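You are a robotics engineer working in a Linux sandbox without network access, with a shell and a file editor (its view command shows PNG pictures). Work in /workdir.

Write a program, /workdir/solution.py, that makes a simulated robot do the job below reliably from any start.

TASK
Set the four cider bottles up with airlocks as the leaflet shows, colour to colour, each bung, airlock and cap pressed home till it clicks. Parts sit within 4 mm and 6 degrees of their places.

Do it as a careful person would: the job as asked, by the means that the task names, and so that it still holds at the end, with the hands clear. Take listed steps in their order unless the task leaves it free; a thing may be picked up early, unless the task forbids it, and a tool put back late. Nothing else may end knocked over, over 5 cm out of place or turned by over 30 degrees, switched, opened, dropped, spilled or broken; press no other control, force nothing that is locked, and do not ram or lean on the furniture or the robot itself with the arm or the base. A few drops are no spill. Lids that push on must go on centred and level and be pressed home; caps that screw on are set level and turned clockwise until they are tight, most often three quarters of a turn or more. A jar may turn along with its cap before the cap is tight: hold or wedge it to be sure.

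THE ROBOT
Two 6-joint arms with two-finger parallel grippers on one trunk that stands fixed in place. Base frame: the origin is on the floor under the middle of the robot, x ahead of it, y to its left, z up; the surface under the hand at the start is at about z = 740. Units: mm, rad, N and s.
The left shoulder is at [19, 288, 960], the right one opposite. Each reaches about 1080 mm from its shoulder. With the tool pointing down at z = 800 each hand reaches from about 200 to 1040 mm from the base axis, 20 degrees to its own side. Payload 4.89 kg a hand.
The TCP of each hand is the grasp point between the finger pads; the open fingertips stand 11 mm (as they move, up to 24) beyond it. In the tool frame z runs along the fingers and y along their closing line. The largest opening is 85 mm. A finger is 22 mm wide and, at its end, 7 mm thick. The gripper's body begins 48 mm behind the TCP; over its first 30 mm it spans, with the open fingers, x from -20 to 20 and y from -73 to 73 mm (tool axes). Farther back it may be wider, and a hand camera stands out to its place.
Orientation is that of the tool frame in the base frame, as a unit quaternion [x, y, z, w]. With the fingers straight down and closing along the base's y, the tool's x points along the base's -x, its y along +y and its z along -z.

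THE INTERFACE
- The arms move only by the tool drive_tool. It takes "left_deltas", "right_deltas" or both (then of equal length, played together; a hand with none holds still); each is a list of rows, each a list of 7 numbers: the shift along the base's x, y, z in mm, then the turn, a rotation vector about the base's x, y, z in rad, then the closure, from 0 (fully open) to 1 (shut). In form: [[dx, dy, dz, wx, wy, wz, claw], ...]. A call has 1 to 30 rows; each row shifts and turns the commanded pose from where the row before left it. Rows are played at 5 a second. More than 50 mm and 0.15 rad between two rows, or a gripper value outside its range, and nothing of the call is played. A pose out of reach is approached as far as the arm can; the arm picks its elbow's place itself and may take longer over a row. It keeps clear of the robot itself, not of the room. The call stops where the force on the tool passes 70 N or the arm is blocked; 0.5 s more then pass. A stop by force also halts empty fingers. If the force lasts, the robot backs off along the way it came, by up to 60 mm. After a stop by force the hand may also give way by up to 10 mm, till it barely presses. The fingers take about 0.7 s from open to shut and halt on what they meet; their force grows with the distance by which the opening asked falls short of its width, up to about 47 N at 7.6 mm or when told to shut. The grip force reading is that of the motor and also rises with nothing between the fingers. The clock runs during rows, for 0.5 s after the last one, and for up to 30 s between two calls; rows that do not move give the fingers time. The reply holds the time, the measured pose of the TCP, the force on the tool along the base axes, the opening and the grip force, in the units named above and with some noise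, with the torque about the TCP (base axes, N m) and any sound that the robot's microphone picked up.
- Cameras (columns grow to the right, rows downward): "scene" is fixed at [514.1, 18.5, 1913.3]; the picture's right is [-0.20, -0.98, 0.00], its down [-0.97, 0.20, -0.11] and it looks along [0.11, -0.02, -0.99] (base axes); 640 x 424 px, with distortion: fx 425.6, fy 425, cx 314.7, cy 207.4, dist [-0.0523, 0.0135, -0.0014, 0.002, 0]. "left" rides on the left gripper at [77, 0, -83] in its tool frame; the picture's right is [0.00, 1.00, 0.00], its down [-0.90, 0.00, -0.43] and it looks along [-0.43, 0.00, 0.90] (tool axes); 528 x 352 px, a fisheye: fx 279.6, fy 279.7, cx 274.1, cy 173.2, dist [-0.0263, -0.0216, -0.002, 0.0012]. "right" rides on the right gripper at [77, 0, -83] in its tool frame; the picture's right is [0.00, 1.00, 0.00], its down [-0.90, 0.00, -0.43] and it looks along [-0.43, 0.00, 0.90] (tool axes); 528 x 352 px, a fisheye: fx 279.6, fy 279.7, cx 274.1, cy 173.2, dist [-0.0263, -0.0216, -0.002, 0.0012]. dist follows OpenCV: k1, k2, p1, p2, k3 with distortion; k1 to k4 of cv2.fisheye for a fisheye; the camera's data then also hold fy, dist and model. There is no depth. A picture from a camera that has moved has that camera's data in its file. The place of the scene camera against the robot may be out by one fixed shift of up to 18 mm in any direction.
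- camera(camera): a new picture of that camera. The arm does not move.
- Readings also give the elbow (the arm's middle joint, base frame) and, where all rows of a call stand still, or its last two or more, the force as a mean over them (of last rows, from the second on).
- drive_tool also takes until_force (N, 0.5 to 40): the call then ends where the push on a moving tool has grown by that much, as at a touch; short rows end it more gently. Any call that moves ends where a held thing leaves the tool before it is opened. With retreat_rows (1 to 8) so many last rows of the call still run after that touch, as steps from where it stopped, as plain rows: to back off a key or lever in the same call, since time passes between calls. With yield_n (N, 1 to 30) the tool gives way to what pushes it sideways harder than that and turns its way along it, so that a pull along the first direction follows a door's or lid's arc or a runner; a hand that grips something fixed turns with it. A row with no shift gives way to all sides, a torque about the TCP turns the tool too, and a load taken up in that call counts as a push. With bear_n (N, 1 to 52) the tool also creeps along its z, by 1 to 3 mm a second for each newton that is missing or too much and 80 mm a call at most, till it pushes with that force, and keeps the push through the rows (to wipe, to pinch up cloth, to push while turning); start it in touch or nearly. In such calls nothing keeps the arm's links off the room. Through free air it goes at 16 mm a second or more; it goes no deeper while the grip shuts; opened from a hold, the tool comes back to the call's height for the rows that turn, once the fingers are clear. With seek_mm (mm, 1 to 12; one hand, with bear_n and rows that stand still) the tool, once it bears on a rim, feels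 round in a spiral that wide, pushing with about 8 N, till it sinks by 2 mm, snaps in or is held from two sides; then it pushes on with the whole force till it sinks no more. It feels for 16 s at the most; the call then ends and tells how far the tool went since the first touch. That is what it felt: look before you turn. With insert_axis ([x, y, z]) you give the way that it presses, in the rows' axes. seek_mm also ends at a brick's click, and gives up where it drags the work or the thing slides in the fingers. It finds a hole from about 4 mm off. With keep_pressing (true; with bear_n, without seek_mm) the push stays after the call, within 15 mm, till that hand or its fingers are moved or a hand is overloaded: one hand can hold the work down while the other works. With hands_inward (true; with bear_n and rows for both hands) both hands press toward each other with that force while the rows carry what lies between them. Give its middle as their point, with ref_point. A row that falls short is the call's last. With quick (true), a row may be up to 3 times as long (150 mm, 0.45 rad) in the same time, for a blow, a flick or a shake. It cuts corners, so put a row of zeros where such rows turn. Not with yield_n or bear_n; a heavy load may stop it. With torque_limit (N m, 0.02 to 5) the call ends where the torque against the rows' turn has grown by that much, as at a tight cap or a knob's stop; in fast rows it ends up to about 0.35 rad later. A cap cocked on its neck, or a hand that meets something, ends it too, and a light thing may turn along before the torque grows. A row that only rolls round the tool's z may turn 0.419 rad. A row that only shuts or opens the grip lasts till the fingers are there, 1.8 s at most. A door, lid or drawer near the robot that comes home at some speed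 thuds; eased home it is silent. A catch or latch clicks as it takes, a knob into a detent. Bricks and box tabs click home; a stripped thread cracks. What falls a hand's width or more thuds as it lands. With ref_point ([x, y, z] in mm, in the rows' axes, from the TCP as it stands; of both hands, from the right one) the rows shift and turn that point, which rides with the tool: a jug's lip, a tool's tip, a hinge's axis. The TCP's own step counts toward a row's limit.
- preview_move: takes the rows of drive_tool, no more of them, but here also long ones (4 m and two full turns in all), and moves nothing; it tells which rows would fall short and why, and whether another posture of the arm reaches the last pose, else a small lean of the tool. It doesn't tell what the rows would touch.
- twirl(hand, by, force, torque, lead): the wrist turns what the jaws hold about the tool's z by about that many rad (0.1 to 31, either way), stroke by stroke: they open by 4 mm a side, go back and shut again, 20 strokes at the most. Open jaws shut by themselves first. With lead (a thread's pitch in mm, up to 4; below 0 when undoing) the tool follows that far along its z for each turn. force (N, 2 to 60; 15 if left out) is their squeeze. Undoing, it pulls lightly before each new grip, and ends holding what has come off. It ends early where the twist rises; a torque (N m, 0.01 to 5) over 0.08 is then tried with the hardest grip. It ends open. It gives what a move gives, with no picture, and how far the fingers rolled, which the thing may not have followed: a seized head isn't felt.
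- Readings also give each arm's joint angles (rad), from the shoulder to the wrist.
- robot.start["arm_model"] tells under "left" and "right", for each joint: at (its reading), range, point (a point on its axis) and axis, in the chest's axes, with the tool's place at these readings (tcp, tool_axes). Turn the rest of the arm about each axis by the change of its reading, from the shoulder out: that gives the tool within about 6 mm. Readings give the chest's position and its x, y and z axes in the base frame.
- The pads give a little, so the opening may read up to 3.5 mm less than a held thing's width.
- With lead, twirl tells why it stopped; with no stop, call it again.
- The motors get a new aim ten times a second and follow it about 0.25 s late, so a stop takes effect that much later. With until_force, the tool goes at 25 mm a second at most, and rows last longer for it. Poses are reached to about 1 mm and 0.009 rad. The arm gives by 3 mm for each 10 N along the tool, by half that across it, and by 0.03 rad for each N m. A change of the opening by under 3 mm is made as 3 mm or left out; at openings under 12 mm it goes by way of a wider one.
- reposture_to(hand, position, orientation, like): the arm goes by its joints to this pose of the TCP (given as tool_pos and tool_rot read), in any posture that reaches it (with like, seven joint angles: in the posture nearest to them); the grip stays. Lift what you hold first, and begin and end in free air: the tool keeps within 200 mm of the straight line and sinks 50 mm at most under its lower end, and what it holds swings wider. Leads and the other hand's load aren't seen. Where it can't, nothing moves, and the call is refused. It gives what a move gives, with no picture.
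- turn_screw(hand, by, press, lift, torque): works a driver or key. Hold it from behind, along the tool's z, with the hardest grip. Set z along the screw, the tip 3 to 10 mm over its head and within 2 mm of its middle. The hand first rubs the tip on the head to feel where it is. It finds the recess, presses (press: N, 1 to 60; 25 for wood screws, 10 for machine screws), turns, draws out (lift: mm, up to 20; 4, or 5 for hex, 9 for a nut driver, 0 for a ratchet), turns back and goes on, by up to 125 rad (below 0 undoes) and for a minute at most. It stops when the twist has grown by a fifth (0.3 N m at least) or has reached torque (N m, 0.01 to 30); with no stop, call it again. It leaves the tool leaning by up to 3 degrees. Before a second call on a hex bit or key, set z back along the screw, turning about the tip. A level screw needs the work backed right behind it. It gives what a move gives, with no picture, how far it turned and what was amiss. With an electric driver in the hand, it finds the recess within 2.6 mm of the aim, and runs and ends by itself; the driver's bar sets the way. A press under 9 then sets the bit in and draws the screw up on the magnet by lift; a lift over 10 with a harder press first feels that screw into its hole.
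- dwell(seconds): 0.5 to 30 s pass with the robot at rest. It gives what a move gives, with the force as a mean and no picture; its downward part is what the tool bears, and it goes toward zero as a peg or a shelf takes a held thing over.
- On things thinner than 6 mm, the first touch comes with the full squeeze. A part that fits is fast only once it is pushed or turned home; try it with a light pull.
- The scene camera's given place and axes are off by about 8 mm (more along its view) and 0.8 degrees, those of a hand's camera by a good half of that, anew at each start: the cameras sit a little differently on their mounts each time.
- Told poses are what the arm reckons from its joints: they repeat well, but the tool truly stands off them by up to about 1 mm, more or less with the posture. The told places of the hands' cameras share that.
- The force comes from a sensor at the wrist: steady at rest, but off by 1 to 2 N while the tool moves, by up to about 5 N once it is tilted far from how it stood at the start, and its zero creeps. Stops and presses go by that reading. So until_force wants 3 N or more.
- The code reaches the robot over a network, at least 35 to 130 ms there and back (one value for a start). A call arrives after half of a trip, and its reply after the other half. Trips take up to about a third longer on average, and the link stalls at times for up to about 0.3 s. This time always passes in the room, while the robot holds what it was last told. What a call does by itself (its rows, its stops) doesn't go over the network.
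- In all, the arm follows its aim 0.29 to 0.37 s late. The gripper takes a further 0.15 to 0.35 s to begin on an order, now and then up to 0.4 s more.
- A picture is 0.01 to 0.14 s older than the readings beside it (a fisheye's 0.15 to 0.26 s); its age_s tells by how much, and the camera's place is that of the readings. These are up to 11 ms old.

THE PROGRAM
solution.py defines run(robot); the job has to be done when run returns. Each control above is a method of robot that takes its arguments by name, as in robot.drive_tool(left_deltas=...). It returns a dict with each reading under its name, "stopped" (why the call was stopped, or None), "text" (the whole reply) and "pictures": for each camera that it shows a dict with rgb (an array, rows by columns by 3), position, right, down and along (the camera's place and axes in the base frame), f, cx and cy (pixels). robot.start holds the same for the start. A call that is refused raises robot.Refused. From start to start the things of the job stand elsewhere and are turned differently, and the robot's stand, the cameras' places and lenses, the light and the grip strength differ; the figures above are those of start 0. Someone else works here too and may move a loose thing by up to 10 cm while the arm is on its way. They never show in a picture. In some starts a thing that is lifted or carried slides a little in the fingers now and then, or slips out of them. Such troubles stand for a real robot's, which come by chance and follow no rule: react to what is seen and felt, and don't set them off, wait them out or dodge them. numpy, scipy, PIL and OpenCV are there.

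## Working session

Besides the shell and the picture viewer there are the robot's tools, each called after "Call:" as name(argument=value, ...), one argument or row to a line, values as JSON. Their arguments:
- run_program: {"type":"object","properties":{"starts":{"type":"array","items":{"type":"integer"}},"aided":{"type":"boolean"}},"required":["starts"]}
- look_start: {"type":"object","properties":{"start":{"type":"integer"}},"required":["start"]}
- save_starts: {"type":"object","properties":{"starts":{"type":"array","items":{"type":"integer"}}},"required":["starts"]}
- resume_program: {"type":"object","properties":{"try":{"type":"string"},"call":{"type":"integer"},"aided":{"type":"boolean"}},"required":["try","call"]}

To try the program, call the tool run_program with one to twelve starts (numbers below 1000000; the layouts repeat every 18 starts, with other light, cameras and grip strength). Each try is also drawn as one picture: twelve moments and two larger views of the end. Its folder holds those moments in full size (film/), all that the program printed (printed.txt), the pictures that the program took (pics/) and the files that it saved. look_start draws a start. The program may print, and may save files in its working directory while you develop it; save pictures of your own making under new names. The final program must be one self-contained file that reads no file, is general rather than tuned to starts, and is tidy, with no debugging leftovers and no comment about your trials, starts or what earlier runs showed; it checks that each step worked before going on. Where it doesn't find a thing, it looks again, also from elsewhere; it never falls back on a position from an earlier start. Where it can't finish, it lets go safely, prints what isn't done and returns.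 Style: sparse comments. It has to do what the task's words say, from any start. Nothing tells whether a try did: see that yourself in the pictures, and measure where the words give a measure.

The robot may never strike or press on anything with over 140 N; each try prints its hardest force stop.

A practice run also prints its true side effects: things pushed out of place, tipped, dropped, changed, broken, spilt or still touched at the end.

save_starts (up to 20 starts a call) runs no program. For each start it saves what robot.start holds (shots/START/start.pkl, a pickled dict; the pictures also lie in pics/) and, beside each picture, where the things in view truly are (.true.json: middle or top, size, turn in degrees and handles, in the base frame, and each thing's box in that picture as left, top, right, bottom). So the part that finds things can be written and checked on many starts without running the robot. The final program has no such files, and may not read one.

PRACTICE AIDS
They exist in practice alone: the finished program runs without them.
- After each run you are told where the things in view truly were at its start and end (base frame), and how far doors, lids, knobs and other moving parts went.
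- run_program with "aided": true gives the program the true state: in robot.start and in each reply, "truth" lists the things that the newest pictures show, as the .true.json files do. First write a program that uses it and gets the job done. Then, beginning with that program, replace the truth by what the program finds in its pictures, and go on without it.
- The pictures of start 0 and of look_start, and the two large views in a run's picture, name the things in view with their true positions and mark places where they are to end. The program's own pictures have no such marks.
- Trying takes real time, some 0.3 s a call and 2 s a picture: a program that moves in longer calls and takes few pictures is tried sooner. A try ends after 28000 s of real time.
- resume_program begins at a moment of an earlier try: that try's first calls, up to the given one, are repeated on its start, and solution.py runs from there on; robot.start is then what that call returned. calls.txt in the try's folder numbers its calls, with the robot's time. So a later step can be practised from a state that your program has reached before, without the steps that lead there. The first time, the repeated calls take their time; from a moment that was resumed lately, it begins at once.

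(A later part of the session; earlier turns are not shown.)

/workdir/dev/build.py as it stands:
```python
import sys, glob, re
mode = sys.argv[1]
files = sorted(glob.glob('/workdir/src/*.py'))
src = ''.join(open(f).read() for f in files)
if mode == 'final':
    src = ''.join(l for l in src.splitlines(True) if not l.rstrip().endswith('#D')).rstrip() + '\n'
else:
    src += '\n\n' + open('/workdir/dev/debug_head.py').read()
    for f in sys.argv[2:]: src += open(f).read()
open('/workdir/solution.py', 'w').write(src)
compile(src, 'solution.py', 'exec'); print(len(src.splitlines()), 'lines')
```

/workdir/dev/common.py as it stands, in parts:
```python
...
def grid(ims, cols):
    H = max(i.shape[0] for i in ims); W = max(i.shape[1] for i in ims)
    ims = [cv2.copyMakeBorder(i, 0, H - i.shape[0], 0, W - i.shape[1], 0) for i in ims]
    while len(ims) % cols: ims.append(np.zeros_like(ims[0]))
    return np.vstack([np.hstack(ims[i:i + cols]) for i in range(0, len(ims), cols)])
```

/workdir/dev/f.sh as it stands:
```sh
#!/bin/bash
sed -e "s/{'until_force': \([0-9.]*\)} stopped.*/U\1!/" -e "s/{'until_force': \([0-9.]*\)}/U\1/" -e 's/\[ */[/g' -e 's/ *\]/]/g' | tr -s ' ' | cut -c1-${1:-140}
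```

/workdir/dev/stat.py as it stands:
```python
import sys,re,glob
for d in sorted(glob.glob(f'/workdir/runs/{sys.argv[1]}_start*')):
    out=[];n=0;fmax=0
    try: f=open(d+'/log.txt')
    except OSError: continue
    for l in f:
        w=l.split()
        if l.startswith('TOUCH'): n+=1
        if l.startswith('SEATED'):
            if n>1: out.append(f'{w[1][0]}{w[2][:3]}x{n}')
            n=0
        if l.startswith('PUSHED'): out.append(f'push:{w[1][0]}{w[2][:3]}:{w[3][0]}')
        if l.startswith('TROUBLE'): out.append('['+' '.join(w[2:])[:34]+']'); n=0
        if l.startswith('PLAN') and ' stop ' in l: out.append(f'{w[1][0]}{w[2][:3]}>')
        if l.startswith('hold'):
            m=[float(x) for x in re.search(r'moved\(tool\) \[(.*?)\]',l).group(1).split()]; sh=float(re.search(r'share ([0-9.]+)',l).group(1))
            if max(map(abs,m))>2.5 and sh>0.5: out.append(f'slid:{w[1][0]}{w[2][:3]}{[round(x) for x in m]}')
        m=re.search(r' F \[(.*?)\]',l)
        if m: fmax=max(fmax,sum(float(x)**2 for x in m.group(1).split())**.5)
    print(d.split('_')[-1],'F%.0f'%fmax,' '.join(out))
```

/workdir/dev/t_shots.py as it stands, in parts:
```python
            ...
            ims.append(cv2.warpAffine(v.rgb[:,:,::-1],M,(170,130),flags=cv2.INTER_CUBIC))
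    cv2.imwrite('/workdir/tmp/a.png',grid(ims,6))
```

Call:
run_program(
  starts=[677218,294309,15648,862709,255848,481660],
)

```text
start 677218: the program ran to its end; ended at 1211 s after 776 calls; force stops 0; side effects: none; picture: runs/018_start677218/film.png
truly, at the start (base frame, mm): bottle stand middle [845.0, 23.0, 758.0], turned -80.0 degrees; red label bottle middle [851.0, 467.0, 805.0], turned -57.0 degrees; white float middle [950.0, 238.0, 758.0], turned -53.0 degrees; green label bottle middle [986.0, 312.0, 805.0], turned 27.0 degrees; white float middle [540.0, -177.0, 758.0], turned -11.0 degrees; yellow label bottle middle [697.0, 115.0, 805.0], turned -95.0 degrees; white float middle [725.0, -167.0, 758.0], turned -98.0 degrees; blue label bottle middle [826.0, 285.0, 805.0], turned -58.0 degrees; white float middle [576.0, 89.0, 758.0], turned -75.0 degrees; red bung middle [616.0, 280.0, 753.0], turned -135.0 degrees; red airlock middle [928.0, -366.0, 757.0], turned -54.0 degrees; red dust cap middle [572.0, -69.0, 746.0], turned -144.0 degrees; green bung middle [603.0, 39.0, 753.0], turned -11.0 degrees; green airlock middle [606.0, -273.0, 757.0], turned -171.0 degrees; green dust cap middle [573.0, -387.0, 746.0], turned -177.0 degrees; yellow bung middle [756.0, 453.0, 753.0], turned 78.0 degrees
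truly, at the end (base frame, mm): bottle stand middle [845.0, 23.0, 758.0], turned -80.0 degrees; red label bottle middle [822.0, 146.0, 817.0], turned -80.0 degrees; white float middle [823.0, 147.0, 930.0], turned -53.0 degrees; green label bottle middle [837.0, 64.0, 817.0], turned -80.0 degrees; white float middle [867.0, -100.0, 930.0], turned -10.0 degrees; yellow label bottle middle [853.0, -19.0, 817.0], turned -79.0 degrees; white float middle [837.0, 64.0, 930.0], turned -88.0 degrees; blue label bottle middle [867.0, -101.0, 817.0], turned -79.0 degrees; white float middle [854.0, -19.0, 930.0], turned -82.0 degrees; red bung middle [822.0, 146.0, 881.0], turned -145.0 degrees; red airlock middle [822.0, 146.0, 911.0], turned -150.0 degrees; red dust cap middle [822.0, 146.0, 948.0], turned -111.0 degrees; green bung middle [837.0, 64.0, 881.0], turned 12.0 degrees; green airlock middle [837.0, 64.0, 911.0], turned -150.0 degrees; green dust cap middle [837.0, 64.0, 948.0], turned -136.0 degrees; yellow bung middle [853.0, -19.0, 881.0], turned 51.0 degrees
All four bottles are set up.

start 294309: the program ran to its end; ended at 1219 s after 747 calls; force stops 0; side effects: none; picture: runs/018_start294309/film.png
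truly, at the start (base frame, mm): bottle stand middle [787.0, 97.0, 758.0], turned -85.0 degrees; red label bottle middle [918.0, 471.0, 805.0], turned -89.0 degrees; white float middle [686.0, -11.0, 758.0], turned -166.0 degrees; green label bottle middle [610.0, 504.0, 805.0], turned 75.0 degrees; white float middle [741.0, 342.0, 758.0], turned -60.0 degrees; yellow label bottle middle [926.0, 372.0, 805.0], turned 175.0 degrees; white float middle [892.0, 49.0, 758.0], turned 152.0 degrees; blue label bottle middle [909.0, 265.0, 805.0], turned 79.0 degrees; white float middle [681.0, 138.0, 758.0], turned 32.0 degrees; red bung middle [632.0, 277.0, 753.0], turned 29.0 degrees; red airlock middle [676.0, -156.0, 757.0], turned 18.0 degrees; red dust cap middle [585.0, -272.0, 746.0], turned 177.0 degrees; green bung middle [673.0, 51.0, 753.0], turned -151.0 degrees; green airlock middle [593.0, -148.0, 757.0], turned -80.0 degrees; green dust cap middle [1009.0, -246.0, 746.0], turned -40.0 degrees; yellow bung middle [648.0, 343.0, 753.0], turned 97.0 degrees
truly, at the end (base frame, mm): bottle stand middle [788.0, 97.0, 758.0], turned -85.0 degrees; red label bottle middle [777.0, 222.0, 817.0], turned -85.0 degrees; white float middle [799.0, -30.0, 930.0], turned -170.0 degrees; green label bottle middle [785.0, 139.0, 817.0], turned -85.0 degrees; white float middle [778.0, 222.0, 930.0], turned -34.0 degrees; yellow label bottle middle [792.0, 55.0, 817.0], turned -85.0 degrees; white float middle [791.0, 54.0, 930.0], turned -127.0 degrees; blue label bottle middle [799.0, -30.0, 817.0], turned -85.0 degrees; white float middle [785.0, 139.0, 930.0], turned 30.0 degrees; red bung middle [777.0, 222.0, 881.0], turned -21.0 degrees; red airlock middle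 [777.0, 222.0, 911.0], turned 170.0 degrees; red dust cap middle [777.0, 222.0, 948.0], turned -153.0 degrees; green bung middle [785.0, 139.0, 881.0], turned -118.0 degrees; green airlock middle [785.0, 139.0, 911.0], turned -150.0 degrees; green dust cap middle [785.0, 139.0, 948.0], turned -20.0 degrees; yellow bung middle [792.0, 55.0, 881.0], turned 67.0 degrees
All four bottles are set up.

start 15648: the program ran to its end; ended at 1390 s after 934 calls; force stops 0; side effects: none; picture: runs/018_start15648/film.png
truly, at the start (base frame, mm): bottle stand middle [805.0, 100.0, 758.0], turned -90.0 degrees; red label bottle middle [867.0, 552.0, 805.0], turned 120.0 degrees; white float middle [625.0, -148.0, 758.0], turned -5.0 degrees; green label bottle middle [664.0, 649.0, 805.0], turned -33.0 degrees; white float middle [589.0, 279.0, 758.0], turned -23.0 degrees; yellow label bottle middle [579.0, 475.0, 805.0], turned 95.0 degrees; white float middle [913.0, 189.0, 758.0], turned 108.0 degrees; blue label bottle middle [691.0, 291.0, 805.0], turned 57.0 degrees; white float middle [594.0, -73.0, 758.0], turned -43.0 degrees; red bung middle [635.0, 152.0, 753.0], turned -170.0 degrees; red airlock middle [726.0, -393.0, 757.0], turned -172.0 degrees; red dust cap middle [979.0, -65.0, 746.0], turned 115.0 degrees; green bung middle [605.0, 225.0, 753.0], turned 94.0 degrees; green airlock middle [668.0, -225.0, 757.0], turned -92.0 degrees; green dust cap middle [689.0, -146.0, 746.0], turned 90.0 degrees; yellow bung middle [832.0, 330.0, 753.0], turned 111.0 degrees
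truly, at the end (base frame, mm): bottle stand middle [805.0, 100.0, 758.0], turned -90.0 degrees; red label bottle middle [805.0, 226.0, 817.0], turned -90.0 degrees; white float middle [806.0, -24.0, 930.0], turned 9.0 degrees; green label bottle middle [805.0, 142.0, 817.0], turned -89.0 degrees; white float middle [805.0, 141.0, 930.0], turned -34.0 degrees; yellow label bottle middle [805.0, 59.0, 817.0], turned -90.0 degrees; white float middle [803.0, 226.0, 930.0], turned -162.0 degrees; blue label bottle middle [805.0, -26.0, 817.0], turned -89.0 degrees; white float middle [804.0, 58.0, 930.0], turned -31.0 degrees; red bung middle [805.0, 226.0, 881.0], turned -147.0 degrees; red airlock middle [805.0, 226.0, 911.0], turned -150.0 degrees; red dust cap middle [805.0, 226.0, 948.0], turned 85.0 degrees; green bung middle [805.0, 142.0, 881.0], turned 135.0 degrees; green airlock middle [805.0, 142.0, 911.0], turned -150.0 degrees; green dust cap middle [805.0, 142.0, 948.0], turned 113.0 degrees; yellow bung middle [805.0, 59.0, 881.0], turned 160.0 degrees
the yellow cap is not in the hand; looking again
All four bottles are set up.

start 862709: the program ran to its end; ended at 1125 s after 708 calls; force stops 0; side effects: none; picture: runs/018_start862709/film.png
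truly, at the start (base frame, mm): bottle stand middle [853.0, -43.0, 758.0], turned -89.0 degrees; red label bottle middle [868.0, 211.0, 805.0], turned -80.0 degrees; white float middle [677.0, -132.0, 758.0], turned 129.0 degrees; green label bottle middle [722.0, 470.0, 805.0], turned -53.0 degrees; white float middle [737.0, 11.0, 758.0], turned 0.0 degrees; yellow label bottle middle [957.0, 19.0, 805.0], turned 8.0 degrees; white float middle [642.0, 146.0, 758.0], turned 89.0 degrees; blue label bottle middle [881.0, 335.0, 805.0], turned -26.0 degrees; white float middle [745.0, -119.0, 758.0], turned 27.0 degrees; red bung middle [698.0, 161.0, 753.0], turned 59.0 degrees; red airlock middle [1001.0, -302.0, 757.0], turned -142.0 degrees; red dust cap middle [630.0, -249.0, 746.0], turned 123.0 degrees; green bung middle [619.0, -25.0, 753.0], turned 65.0 degrees; green airlock middle [791.0, -335.0, 757.0], turned 123.0 degrees; green dust cap middle [671.0, -442.0, 746.0], turned 174.0 degrees; yellow bung middle [709.0, 239.0, 753.0], turned 13.0 degrees
truly, at the end (base frame, mm): bottle stand middle [853.0, -43.0, 758.0], turned -89.0 degrees; red label bottle middle [851.0, 82.0, 817.0], turned -88.0 degrees; white float middle [854.0, -84.0, 930.0], turned 133.0 degrees; green label bottle middle [852.0, 0.0, 817.0], turned -90.0 degrees; white float middle [851.0, 82.0, 930.0], turned 9.0 degrees; yellow label bottle middle [854.0, -84.0, 817.0], turned -91.0 degrees; white float middle [856.0, -168.0, 930.0], turned 70.0 degrees; blue label bottle middle [856.0, -168.0, 817.0], turned -89.0 degrees; white float middle [852.0, 0.0, 930.0], turned 32.0 degrees; red bung middle [851.0, 82.0, 881.0], turned 51.0 degrees; red airlock middle [851.0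, 82.0, 911.0], turned 158.0 degrees; red dust cap middle [851.0, 82.0, 948.0], turned 153.0 degrees; green bung middle [852.0, 0.0, 881.0], turned 64.0 degrees; green airlock middle [852.0, 0.0, 911.0], turned 143.0 degrees; green dust cap middle [852.0, 0.0, 948.0], turned -107.0 degrees; yellow bung middle [854.0, -84.0, 881.0], turned -24.0 degrees
the red bottle is not in the hand; looking again
All four bottles are set up.

start 255848: the program ran to its end; ended at 1139 s after 676 calls; force stops 0; side effects: none; picture: runs/018_start255848/film.png
truly, at the start (base frame, mm): bottle stand middle [755.0, 150.0, 758.0], turned -90.0 degrees; red label bottle middle [816.0, 475.0, 805.0], turned -130.0 degrees; white float middle [652.0, 172.0, 758.0], turned 22.0 degrees; green label bottle middle [729.0, 661.0, 805.0], turned -44.0 degrees; white float middle [539.0, 66.0, 758.0], turned 165.0 degrees; yellow label bottle middle [866.0, 136.0, 805.0], turned -163.0 degrees; white float middle [643.0, 126.0, 758.0], turned 13.0 degrees; blue label bottle middle [600.0, 344.0, 805.0], turned 100.0 degrees; white float middle [649.0, -71.0, 758.0], turned -102.0 degrees; red bung middle [541.0, 455.0, 753.0], turned 161.0 degrees; red airlock middle [853.0, -183.0, 757.0], turned 52.0 degrees; red dust cap middle [514.0, -93.0, 746.0], turned -17.0 degrees; green bung middle [731.0, 572.0, 753.0], turned -157.0 degrees; green airlock middle [724.0, -340.0, 757.0], turned -119.0 degrees; green dust cap middle [667.0, 44.0, 746.0], turned 104.0 degrees; yellow bung middle [510.0, 341.0, 753.0], turned 179.0 degrees
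truly, at the end (base frame, mm): bottle stand middle [755.0, 150.0, 758.0], turned -90.0 degrees; red label bottle middle [755.0, 275.0, 817.0], turned -89.0 degrees; white float middle [754.0, 275.0, 930.0], turned -18.0 degrees; green label bottle middle [755.0, 191.0, 817.0], turned -88.0 degrees; white float middle [755.0, 24.0, 930.0], turned 168.0 degrees; yellow label bottle middle [755.0, 107.0, 817.0], turned -90.0 degrees; white float middle [754.0, 192.0, 930.0], turned 12.0 degrees; blue label bottle middle [756.0, 24.0, 817.0], turned -91.0 degrees; white float middle [754.0, 108.0, 930.0], turned -85.0 degrees; red bung middle [755.0, 275.0, 881.0], turned 145.0 degrees; red airlock middle [755.0, 275.0, 911.0], turned -129.0 degrees; red dust cap middle [755.0, 275.0, 948.0], turned 27.0 degrees; green bung middle [755.0, 191.0, 881.0], turned 171.0 degrees; green airlock middle [755.0, 191.0, 911.0], turned -157.0 degrees; green dust cap middle [755.0, 191.0, 948.0], turned 94.0 degrees; yellow bung middle [755.0, 107.0, 881.0], turned 161.0 degrees
the green bottle is no longer there; looking again
All four bottles are set up.

start 481660: the program ran to its end; ended at 1160 s after 738 calls; force stops 0; side effects: none; picture: runs/018_start481660/film.png
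truly, at the start (base frame, mm): bottle stand middle [731.0, 98.0, 758.0], turned -90.0 degrees; red label bottle middle [854.0, 528.0, 805.0], turned 122.0 degrees; white float middle [540.0, 26.0, 758.0], turned 88.0 degrees; green label bottle middle [683.0, 472.0, 805.0], turned -31.0 degrees; white float middle [822.0, 197.0, 758.0], turned -174.0 degrees; yellow label bottle middle [987.0, 401.0, 805.0], turned 45.0 degrees; white float middle [623.0, 39.0, 758.0], turned 5.0 degrees; blue label bottle middle [570.0, 232.0, 805.0], turned -40.0 degrees; white float middle [832.0, 17.0, 758.0], turned -106.0 degrees; red bung middle [552.0, 362.0, 753.0], turned 68.0 degrees; red airlock middle [538.0, -269.0, 757.0], turned -166.0 degrees; red dust cap middle [866.0, 77.0, 746.0], turned -58.0 degrees; green bung middle [592.0, 116.0, 753.0], turned 70.0 degrees; green airlock middle [605.0, -159.0, 757.0], turned -92.0 degrees; green dust cap middle [883.0, -270.0, 746.0], turned -95.0 degrees; yellow bung middle [714.0, 350.0, 753.0], turned -71.0 degrees
truly, at the end (base frame, mm): bottle stand middle [732.0, 98.0, 758.0], turned -90.0 degrees; red label bottle middle [731.0, 223.0, 817.0], turned -90.0 degrees; white float middle [732.0, -28.0, 930.0], turned 80.0 degrees; green label bottle middle [731.0, 140.0, 817.0], turned -90.0 degrees; white float middle [732.0, 223.0, 930.0], turned -22.0 degrees; yellow label bottle middle [732.0, 56.0, 817.0], turned -90.0 degrees; white float middle [732.0, 140.0, 930.0], turned 16.0 degrees; blue label bottle middle [732.0, -28.0, 817.0], turned -90.0 degrees; white float middle [732.0, 56.0, 930.0], turned 23.0 degrees; red bung middle [731.0, 223.0, 881.0], turned 58.0 degrees; red airlock middle [731.0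, 223.0, 911.0], turned -140.0 degrees; red dust cap middle [731.0, 223.0, 948.0], turned -118.0 degrees; green bung middle [731.0, 140.0, 881.0], turned 81.0 degrees; green airlock middle [731.0, 140.0, 911.0], turned -150.0 degrees; green dust cap middle [731.0, 140.0, 948.0], turned -65.0 degrees; yellow bung middle [732.0, 56.0, 881.0], turned -56.0 degrees
All four bottles are set up.
```

```bash
cd /workdir; ls runs/018_start15648 runs/018_start15648/film; cd dev; cat > t_c.py <<'EOF'
from common import *
P=sorted(glob.glob('/workdir/runs/018_start15648/pics/*.png'),key=lambda g:int(os.path.basename(g).split('_')[0]))
print(len(P)); ims=[]
for g in P[-72:]:
    im=cv2.resize(cv2.imread(g),None,fx=0.36,fy=0.36,interpolation=cv2.INTER_AREA); cv2.putText(im,os.path.basename(g)[:5],(3,12),0,0.4,(0,255,255),1); ims.append(im)
cv2.imwrite('/workdir/tmp/a.png',grid(ims,8))
EOF
python t_c.py
```

```text
runs/018_start15648:
calls.txt
film
film.png
pics
printed.txt
solution.py

runs/018_start15648/film:
00_0s.png
01_36s.png
02_83s.png
03_150s.png
04_234s.png
05_325s.png
06_498s.png
07_686s.png
08_845s.png
09_993s.png
10_1227s.png
11_1390s.png
162
```

View /workdir/tmp/a.png

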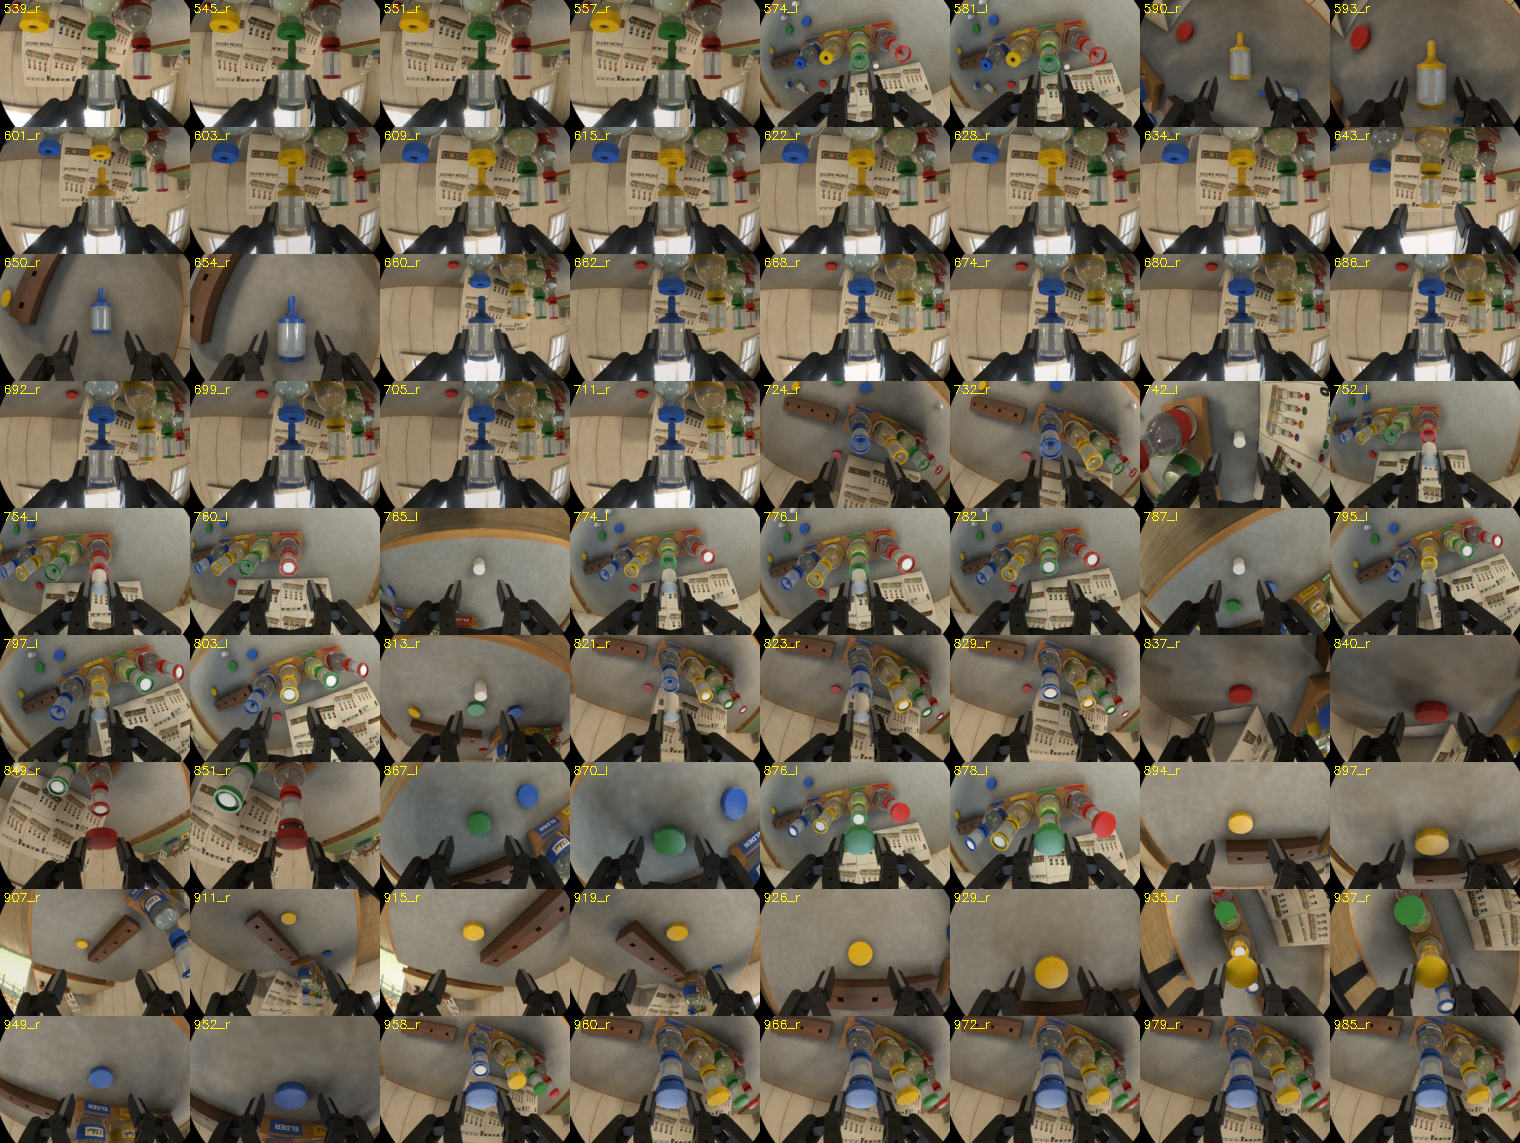

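```bash
cd /workdir && python dev/build.py dev
```

```text
1586 lines
```

Call:
run_program(
  starts=[15648,329885,214957,459578,188457,898984],
)

```text
start 15648: the program ran to its end; ended at 1005 s after 675 calls; force stops 0; side effects: none; picture: runs/019_start15648/film.png
truly, at the start (base frame, mm): bottle stand middle [805.0, 100.0, 758.0], turned -90.0 degrees; red label bottle middle [867.0, 552.0, 805.0], turned 120.0 degrees; white float middle [625.0, -148.0, 758.0], turned -5.0 degrees; green label bottle middle [664.0, 649.0, 805.0], turned -33.0 degrees; white float middle [589.0, 279.0, 758.0], turned -23.0 degrees; yellow label bottle middle [579.0, 475.0, 805.0], turned 95.0 degrees; white float middle [913.0, 189.0, 758.0], turned 108.0 degrees; blue label bottle middle [691.0, 291.0, 805.0], turned 57.0 degrees; white float middle [594.0, -73.0, 758.0], turned -43.0 degrees; red bung middle [635.0, 152.0, 753.0], turned -170.0 degrees; red airlock middle [726.0, -393.0, 757.0], turned -172.0 degrees; red dust cap middle [979.0, -65.0, 746.0], turned 115.0 degrees; green bung middle [605.0, 225.0, 753.0], turned 94.0 degrees; green airlock middle [668.0, -225.0, 757.0], turned -92.0 degrees; green dust cap middle [689.0, -146.0, 746.0], turned 90.0 degrees; yellow bung middle [832.0, 330.0, 753.0], turned 111.0 degrees
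truly, at the end (base frame, mm): bottle stand middle [805.0, 100.0, 758.0], turned -90.0 degrees; red label bottle middle [805.0, 225.0, 817.0], turned -90.0 degrees; white float middle [625.0, -148.0, 758.0], turned -5.0 degrees; green label bottle middle [805.0, 141.0, 817.0], turned -89.0 degrees; white float middle [589.0, 279.0, 758.0], turned -23.0 degrees; yellow label bottle middle [805.0, 58.0, 817.0], turned -90.0 degrees; white float middle [913.0, 189.0, 758.0], turned 108.0 degrees; blue label bottle middle [805.0, -26.0, 817.0], turned -88.0 degrees; white float middle [594.0, -73.0, 758.0], turned -43.0 degrees; red bung middle [805.0, 225.0, 881.0], turned -146.0 degrees; red airlock middle [805.0, 225.0, 911.0], turned -150.0 degrees; red dust cap middle [979.0, -65.0, 746.0], turned 115.0 degrees; green bung middle [805.0, 141.0, 881.0], turned 134.0 degrees; green airlock middle [805.0, 141.0, 911.0], turned -149.0 degrees; green dust cap middle [689.0, -146.0, 746.0], turned 90.0 degrees; yellow bung middle [805.0, 58.0, 881.0], turned 160.0 degrees
the right arm finds no clear way; looking again
the right arm finds no clear way; looking again
the right arm finds no clear way; looking again
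the right arm finds no clear way; looking again
the right arm finds no clear way; looking again
the right arm finds no clear way; looking again
the right arm finds no clear way; looking again
the right arm finds no clear way; looking again
the right arm finds no clear way; looking again
the right arm finds no clear way; looking again
Giving up: the right arm finds no clear way.
Not done: red float, red cap, green float, green cap, yellow float, yellow cap, blue airlock, blue float, blue cap.

start 329885: the program ran to its end; ended at 1221 s after 759 calls; force stops 0; side effects: none; picture: runs/019_start329885/film.png
truly, at the start (base frame, mm): bottle stand middle [705.0, 50.0, 758.0], turned -90.0 degrees; red label bottle middle [612.0, 459.0, 805.0], turned 134.0 degrees; white float middle [578.0, 151.0, 758.0], turned 89.0 degrees; green label bottle middle [496.0, 467.0, 805.0], turned 148.0 degrees; white float middle [479.0, -217.0, 758.0], turned 162.0 degrees; yellow label bottle middle [742.0, 337.0, 805.0], turned 154.0 degrees; white float middle [820.0, 82.0, 758.0], turned 22.0 degrees; blue label bottle middle [733.0, 492.0, 805.0], turned 118.0 degrees; white float middle [847.0, -114.0, 758.0], turned -111.0 degrees; red bung middle [547.0, 93.0, 753.0], turned -109.0 degrees; red airlock middle [628.0, -404.0, 757.0], turned -83.0 degrees; red dust cap middle [825.0, 4.0, 746.0], turned -123.0 degrees; green bung middle [561.0, 374.0, 753.0], turned 74.0 degrees; green airlock middle [808.0, -317.0, 757.0], turned -149.0 degrees; green dust cap middle [836.0, -205.0, 746.0], turned -16.0 degrees; yellow bung middle [636.0, 287.0, 753.0], turned -37.0 degrees
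truly, at the end (base frame, mm): bottle stand middle [706.0, 50.0, 758.0], turned -90.0 degrees; red label bottle middle [706.0, 176.0, 817.0], turned -90.0 degrees; white float middle [706.0, 175.0, 930.0], turned 92.0 degrees; green label bottle middle [706.0, 92.0, 817.0], turned -88.0 degrees; white float middle [706.0, -76.0, 930.0], turned 168.0 degrees; yellow label bottle middle [705.0, 7.0, 817.0], turned -89.0 degrees; white float middle [706.0, 91.0, 930.0], turned 58.0 degrees; blue label bottle middle [706.0, -75.0, 817.0], turned -90.0 degrees; white float middle [706.0, 7.0, 930.0], turned -127.0 degrees; red bung middle [706.0, 176.0, 881.0], turned -140.0 degrees; red airlock middle [706.0, 176.0, 911.0], turned -147.0 degrees; red dust cap middle [706.0, 176.0, 948.0], turned 177.0 degrees; green bung middle [706.0, 92.0, 881.0], turned 15.0 degrees; green airlock middle [706.0, 92.0, 911.0], turned -137.0 degrees; green dust cap middle [706.0, 92.0, 948.0], turned 4.0 degrees; yellow bung middle [705.0, 7.0, 881.0], turned -48.0 degrees
the green bung is not in the hand; looking again
All four bottles are set up.

start 214957: the program ran to its end; ended at 1590 s after 952 calls; force stops 0; side effects: none; picture: runs/019_start214957/film.png
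truly, at the start (base frame, mm): bottle stand middle [861.0, -52.0, 758.0], turned 109.0 degrees; red label bottle middle [828.0, 392.0, 805.0], turned -60.0 degrees; white float middle [691.0, -159.0, 758.0], turned 34.0 degrees; green label bottle middle [1095.0, 234.0, 805.0], turned 29.0 degrees; white float middle [627.0, 111.0, 758.0], turned -162.0 degrees; yellow label bottle middle [945.0, 259.0, 805.0], turned -101.0 degrees; white float middle [644.0, -402.0, 758.0], turned -69.0 degrees; blue label bottle middle [818.0, 281.0, 805.0], turned -115.0 degrees; white float middle [641.0, 186.0, 758.0], turned -158.0 degrees; red bung middle [729.0, 416.0, 753.0], turned 111.0 degrees; red airlock middle [648.0, -526.0, 757.0], turned -19.0 degrees; red dust cap middle [650.0, 24.0, 746.0], turned 64.0 degrees; green bung middle [659.0, 408.0, 753.0], turned -156.0 degrees; green airlock middle [731.0, -321.0, 757.0], turned -100.0 degrees; green dust cap middle [722.0, -430.0, 746.0], turned 155.0 degrees; yellow bung middle [735.0, 224.0, 753.0], turned -94.0 degrees
truly, at the end (base frame, mm): bottle stand middle [862.0, -52.0, 758.0], turned 109.0 degrees; red label bottle middle [904.0, -171.0, 817.0], turned 110.0 degrees; white float middle [904.0, -170.0, 930.0], turned 34.0 degrees; green label bottle middle [876.0, -91.0, 817.0], turned 110.0 degrees; yellow label bottle middle [849.0, -12.0, 817.0], turned 109.0 degrees; white float middle [821.0, 68.0, 930.0], turned -30.0 degrees; blue label bottle middle [821.0, 67.0, 817.0], turned 110.0 degrees; red bung middle [904.0, -171.0, 881.0], turned 76.0 degrees; red airlock middle [904.0, -171.0, 911.0], turned -100.0 degrees; red dust cap middle [904.0, -171.0, 948.0], turned 44.0 degrees; green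 bung middle [876.0, -91.0, 881.0], turned 164.0 degrees; green airlock middle [876.0, -91.0, 911.0], turned -179.0 degrees; green dust cap middle [876.0, -91.0, 948.0], turned 175.0 degrees; yellow bung middle [849.0, -12.0, 881.0], turned -103.0 degrees; yellow airlock middle [849.0, -12.0, 911.0], turned 152.0 degrees; yellow dust cap middle [849.0, -12.0, 948.0], turned 109.0 degrees
the green bottle is no longer there; looking again
the green bottle is no longer there; looking again
the green bottle is no longer there; looking again
the green bottle is no longer there; looking again
the green bottle is no longer there; looking again
the green bottle is no longer there; looking again
the green bottle is no longer there; looking again
the green bottle is no longer there; looking again
the green bottle is no longer there; looking again
All four bottles are set up.

start 459578: the program ran to its end; ended at 1326 s after 763 calls; force stops 0; side effects: none; picture: runs/019_start459578/film.png
truly, at the start (base frame, mm): bottle stand middle [805.0, 150.0, 758.0], turned -90.0 degrees; red label bottle middle [680.0, 491.0, 805.0], turned 1.0 degrees; white float middle [707.0, 157.0, 758.0], turned 116.0 degrees; green label bottle middle [691.0, 351.0, 805.0], turned 177.0 degrees; white float middle [691.0, 107.0, 758.0], turned -170.0 degrees; yellow label bottle middle [885.0, 448.0, 805.0], turned 54.0 degrees; white float middle [726.0, 31.0, 758.0], turned -2.0 degrees; blue label bottle middle [632.0, 232.0, 805.0], turned 103.0 degrees; white float middle [717.0, 230.0, 758.0], turned 49.0 degrees; red bung middle [589.0, 588.0, 753.0], turned 143.0 degrees; red airlock middle [735.0, -133.0, 757.0], turned 80.0 degrees; red dust cap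 middle [603.0, -143.0, 746.0], turned -5.0 degrees; green bung middle [891.0, 326.0, 753.0], turned 101.0 degrees; green airlock middle [639.0, -55.0, 757.0], turned -30.0 degrees; green dust cap middle [750.0, -288.0, 746.0], turned 107.0 degrees; yellow bung middle [598.0, 361.0, 753.0], turned -128.0 degrees
truly, at the end (base frame, mm): bottle stand middle [806.0, 150.0, 758.0], turned -90.0 degrees; red label bottle middle [806.0, 276.0, 817.0], turned -90.0 degrees; white float middle [806.0, 192.0, 930.0], turned 126.0 degrees; green label bottle middle [806.0, 192.0, 817.0], turned -90.0 degrees; white float middle [806.0, 25.0, 930.0], turned 180.0 degrees; yellow label bottle middle [806.0, 109.0, 817.0], turned -90.0 degrees; white float middle [807.0, 108.0, 930.0], turned 7.0 degrees; blue label bottle middle [807.0, 25.0, 817.0], turned -90.0 degrees; white float middle [806.0, 276.0, 930.0], turned 50.0 degrees; red bung middle [806.0, 276.0, 881.0], turned 108.0 degrees; red airlock middle [806.0, 276.0, 911.0], turned -140.0 degrees; red dust cap middle [806.0, 276.0, 948.0], turned 35.0 degrees; green bung middle [806.0, 192.0, 881.0], turned -128.0 degrees; green airlock middle [806.0, 192.0, 911.0], turned -151.0 degrees; green dust cap middle [806.0, 192.0, 948.0], turned 137.0 degrees; yellow bung middle [806.0, 109.0, 881.0], turned -154.0 degrees
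All four bottles are set up.

start 188457: the program ran to its end; ended at 1317 s after 806 calls; force stops 0; side effects: none; picture: runs/019_start188457/film.png
truly, at the start (base frame, mm): bottle stand middle [755.0, 50.0, 758.0], turned -90.0 degrees; red label bottle middle [825.0, 466.0, 805.0], turned 143.0 degrees; white float middle [872.0, 146.0, 758.0], turned 146.0 degrees; green label bottle middle [686.0, 521.0, 805.0], turned 127.0 degrees; white float middle [560.0, -127.0, 758.0], turned -38.0 degrees; yellow label bottle middle [758.0, 304.0, 805.0], turned -77.0 degrees; white float middle [547.0, 227.0, 758.0], turned -112.0 degrees; blue label bottle middle [645.0, 301.0, 805.0], turned 52.0 degrees; white float middle [864.0, -22.0, 758.0], turned 172.0 degrees; red bung middle [616.0, 177.0, 753.0], turned -161.0 degrees; red airlock middle [555.0, -327.0, 757.0], turned 56.0 degrees; red dust cap middle [661.0, -21.0, 746.0], turned 41.0 degrees; green bung middle [524.0, 371.0, 753.0], turned 128.0 degrees; green airlock middle [653.0, -394.0, 757.0], turned -117.0 degrees; green dust cap middle [848.0, -71.0, 746.0], turned 86.0 degrees; yellow bung middle [595.0, 554.0, 753.0], turned 145.0 degrees
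truly, at the end (base frame, mm): bottle stand middle [756.0, 50.0, 758.0], turned -90.0 degrees; red label bottle middle [756.0, 175.0, 817.0], turned -90.0 degrees; white float middle [756.0, 176.0, 930.0], turned -160.0 degrees; green label bottle middle [757.0, 93.0, 817.0], turned -90.0 degrees; white float middle [755.0, 8.0, 930.0], turned -15.0 degrees; yellow label bottle middle [756.0, 8.0, 817.0], turned -91.0 degrees; white float middle [756.0, -76.0, 930.0], turned -129.0 degrees; blue label bottle middle [756.0, -75.0, 817.0], turned -90.0 degrees; white float middle [756.0, 92.0, 930.0], turned 122.0 degrees; red bung middle [756.0, 175.0, 881.0], turned 37.0 degrees; red airlock middle [756.0, 175.0, 911.0], turned -150.0 degrees; red dust cap middle [756.0, 175.0, 948.0], turned 31.0 degrees; green bung middle [757.0, 93.0, 881.0], turned 97.0 degrees; green airlock middle [757.0, 93.0, 911.0], turned -150.0 degrees; green dust cap middle [757.0, 93.0, 948.0], turned -15.0 degrees; yellow bung middle [756.0, 8.0, 881.0], turned 88.0 degrees
the left arm fell short; looking again
the yellow cap is no longer there; looking again
All four bottles are set up.

start 898984: the program ran to its end; ended at 1189 s after 800 calls; force stops 0; side effects: none; picture: runs/019_start898984/film.png
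truly, at the start (base frame, mm): bottle stand middle [855.0, -50.0, 758.0], turned -90.0 degrees; red label bottle middle [914.0, 432.0, 805.0], turned -73.0 degrees; white float middle [700.0, 271.0, 758.0], turned 69.0 degrees; green label bottle middle [769.0, 312.0, 805.0], turned 164.0 degrees; white float middle [631.0, -236.0, 758.0], turned 35.0 degrees; yellow label bottle middle [933.0, 184.0, 805.0], turned 141.0 degrees; white float middle [672.0, -377.0, 758.0], turned 63.0 degrees; blue label bottle middle [831.0, 200.0, 805.0], turned -90.0 degrees; white float middle [615.0, -12.0, 758.0], turned -119.0 degrees; red bung middle [705.0, 193.0, 753.0], turned 106.0 degrees; red airlock middle [800.0, -526.0, 757.0], turned 76.0 degrees; red dust cap middle [706.0, -124.0, 746.0], turned 138.0 degrees; green bung middle [925.0, 309.0, 753.0], turned 168.0 degrees; green airlock middle [728.0, -225.0, 757.0], turned -42.0 degrees; green dust cap middle [900.0, -565.0, 746.0], turned 10.0 degrees; yellow bung middle [669.0, 332.0, 753.0], turned -80.0 degrees
truly, at the end (base frame, mm): bottle stand middle [856.0, -50.0, 758.0], turned -90.0 degrees; red label bottle middle [856.0, 76.0, 817.0], turned -90.0 degrees; white float middle [856.0, 77.0, 930.0], turned 59.0 degrees; green label bottle middle [855.0, -8.0, 817.0], turned -89.0 degrees; white float middle [856.0, -92.0, 930.0], turned 44.0 degrees; yellow label bottle middle [856.0, -93.0, 817.0], turned -91.0 degrees; white float middle [856.0, -176.0, 930.0], turned 89.0 degrees; blue label bottle middle [856.0, -175.0, 817.0], turned -90.0 degrees; white float middle [855.0, -7.0, 930.0], turned -126.0 degrees; red bung middle [856.0, 76.0, 881.0], turned 99.0 degrees; red airlock middle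 [856.0, 76.0, 911.0], turned -170.0 degrees; red dust cap middle [856.0, 76.0, 948.0], turned 158.0 degrees; green bung middle [855.0, -8.0, 881.0], turned 151.0 degrees; green airlock middle [855.0, -8.0, 911.0], turned -159.0 degrees; green dust cap middle [855.0, -8.0, 948.0], turned 91.0 degrees; yellow bung middle [856.0, -93.0, 881.0], turned -104.0 degrees
the blue bottle is no longer there; looking again
the blue bung is not in the hand; looking again
All four bottles are set up.
```

```bash
cd /workdir; python dev/stat.py 019 | cut -c1-420; grep -m1 -B12 -A8 TROUBLE runs/019_start15648/log.txt | dev/f.sh 160; echo; grep -v "^   \." runs/019_start15648/log.txt | awk '/PLAN green airlock/{p=1} /PLAN yellow airlock/{p=0} p' | head -30 | dev/f.sh 150
```

```text
start15648 F38 push:gbun:T push:ybun:T push:bbun:T rairx8 push:rair:T gairx12 push:gair:T yairx8 bairx18 [right arm finds no clear way] [right arm finds no clear way] [right arm finds no clear way] [right arm finds no clear way] [right arm finds no clear way] [right arm finds no clear way] [right arm finds no clear way] [right arm finds no clear way] [right arm finds no clear way] [right arm finds no clear way]
start188457 F46 gbotx2 slid:rbun[-5, 0, -2] rbunx2 [left arm fell short] push:rbun:T push:ybun:T bair> push:bair:T [yellow cap is no longer there]
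start214957 F45 [green bottle is no longer there] [green bottle is no longer there] [green bottle is no longer there] [green bottle is no longer there] [green bottle is no longer there] [green bottle is no longer there] [green bottle is no longer there] [green bottle is no longer there] [green bottle is no longer there] push:rbun:T push:bbun:T push:rair:T push:gair:T yair> push:bair:T
start329885 F37 push:rbun:T [green bung is not in the hand] push:ybun:T push:bbun:T rairx2 push:rair:T push:bair:T
start459578 F37 push:ybun:T push:bbun:T push:rair:T push:gair:T yair> bair> push:bair:T
start898984 F35 ybotx2 [blue bottle is no longer there] push:gbun:T [blue bung is not in the hand] push:bair:T
 .657 t969 r n2 [784.6 -33.7 955.1] e [0.6 -0.1 0.] 0.009 F [0.6 -1.4 -3.2] T [0. -0.31 0.09] w 32.8 
 .658 t971 r n17 [784.3 -33.4 950.1] e [0.2 0.2 25.9] 0.002 F [1. -0.6 -2.9] T [0.02 -0.33 0.09] w 32.8 U4!
TOUCH blue airlock True rel [2.59 0.94 19.01]
 .659 t974 r n15 [784.5 -33.1 930.7] e [0.2 0.3 6.6] 0.013 F [0.9 -1.3 -2.2] T [0.02 -0.37 0.12] w 32.8 U7!
TOUCH blue airlock True rel [3.01 1.4 -0.11]
 .660 t976 r n3 [784.5 -33. 930.4] e [-0.5 -0.2 3.9] 0.007 F [0.4 -1.3 5.] T [0. -0.41 0.07] w 32.8 
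 .661 t977 r n3 [784.7 -33. 930.2] e [-0.8 -0.5 8.9] 0.019 F [-1.2 -1.3 13.9] T [0.07 -0.52 0.08] w 32.8 
 .662 t978 r n3 [784.3 -33. 929.7] e [-1.2 -0.8 13.2] 0.028 F [-1.9 -2.5 22.3] T [0.12 -0.67 0.09] w 32.8 
SEATED blue airlock rel [3.35 1.62 -0.5] False
 .663 t980 r n2 [783.9 -33.1 930.6] e [-0.4 -0.1 0.9] 0.002 F [0.3 -1.5 0.2] T [0. -0.36 0.09] w 32.8 
 .664 t981 r n1 [784.2 -33. 929.3] e [-0. 0. -0.6] 0.002 F [0.4 -1.6 -2.7] T [-0.01 -0.29 0.12] w 59.8 
 .665 t983 r n6 [736.3 -51.2 948.9] e [0.5 -0.6 -0.3] 0.002 F [1. -1.2 -3.6] T [0.01 -0.36 0.08] w 59.8 
TROUBLE the right arm finds no clear way
 .666 t985 r n5 [696.1 -65.9 965.] e [-0.2 -0.8 -0.] 0.001 F [0.7 -1.3 -3.3] T [-0.01 -0.33 0.09] w 59.8 
TROUBLE the right arm finds no clear way
 .667 t988 r n5 [656.7 -80.2 980.6] e [0. -0.6 -0.2] 0.001 F [0.9 -1.6 -3.5] T [0.01 -0.34 0.12] w 59.8 
TROUBLE the right arm finds no clear way
 .668 t990 r n5 [617.1 -93.9 996.] e [-0. 0.2 -0.6] 0.001 F [1.1 -1.4 -3.2] T [-0.01 -0.31 0.11] w 59.8 
TROUBLE the right arm finds no clear way
 .669 t992 r n5 [577.5 -108.8 1012.5] e [-0. -0.4 0.1] 0.001 F [0.8 -1.9 -3.1] T [0.01 -0.3 0.16] w 59.8 
TROUBLE the right arm finds no clear way

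PLAN green airlock [667. -225. 757.] right h15 w34 [60. 0. 30.] [805. 141. 911.] home 2.1
sight green airlock [667.05 -224.52 757.] moved [-0. 0.62 -0.] [0.03 1. -0.] share 0.94/146 overlap 0.88/1806
sight green airlock [666.98 -224.43 757.] moved [-0.08 0.09 -0.] [0.02 1. -0.] share 0.90/210 overlap 0.91/4082
hold green airlock moved(tool) [-0.2 0.48 0.5] axis [0. -0. 1.] [-0. -0.01 1.] share 0.68 first 0.68 w 33.8
seat green bung [802.12 140.12 817.] moved [-2.62 -1.38 -0.] share 0.61/109
hold green airlock moved(tool) [-0.54 -0.01 0.14] axis [0. 0. 1.] [-0. -0. 1.] share 0.68 first 0.68 w 33.8
seat green bung [802.45 140.38 817.] moved [0.33 0.27 -0.] share 0.63/136
TOUCH green airlock True rel [-0.37 -0.34 20.71]
TOUCH green airlock True rel [-0.46 -0.15 20.75]
hold green airlock moved(tool) [0.3 -0.1 0.24] axis [-0. 0.01 1.] [0. 0.01 1.] share 0.68 first 0.68 w 33.8
seat green bung [802.34 140.42 817.] moved [-0.11 0.04 -0.] share 0.54/138
TOUCH green airlock True rel [-0.81 0.58 20.3]
TOUCH green airlock True rel [-0.91 0.78 20.3]
hold green airlock moved(tool) [-0.27 -0.05 -0.01] axis [0. -0. 1.] [-0. -0. 1.] share 0.69 first 0.69 w 33.8
seat green bung [802.23 140.53 817.] moved [-0.12 0.1 -0.] share 0.54/139
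TOUCH green airlock True rel [0.4 -1.23 20.61]
TOUCH green airlock True rel [0.2 -1.33 20.61]
hold green airlock moved(tool) [-0.08 0.24 0.06] axis [0. 0.01 1.] [0. 0.01 1.] share 0.68 first 0.68 w 33.8
seat green bung [802.09 140.57 817.] moved [-0.13 0.04 -0.] share 0.54/138
TOUCH green airlock True rel [0.57 0.79 19.77]
TOUCH green airlock True rel [1.34 1.28 19.17]
hold green airlock moved(tool) [-0.38 0.18 -0.18] axis [0. -0. 1.] [0. -0. 1.] share 0.68 first 0.68 w 33.8
seat green bung [802.5 140.89 817.] moved [0.4 0.32 -0.] share 0.65/136
TOUCH green airlock True rel [-1.89 -0.42 21.02]
TOUCH green airlock True rel [-2.03 -0.5 21.05]
hold green airlock moved(tool) [0.31 -0.47 0.] axis [0. -0. 1.] [0. -0. 1.] share 0.65 first 0.65 w 33.8
seat green bung [802.37 140.45 817.] moved [-0.13 -0.44 -0.] share 0.62/138
TOUCH green airlock True rel [2.42 -0.42 19.36]
TOUCH green airlock True rel [2.59 0.25 0.24]
SEATED green airlock rel [3.23 1.12 -0.16] False
```

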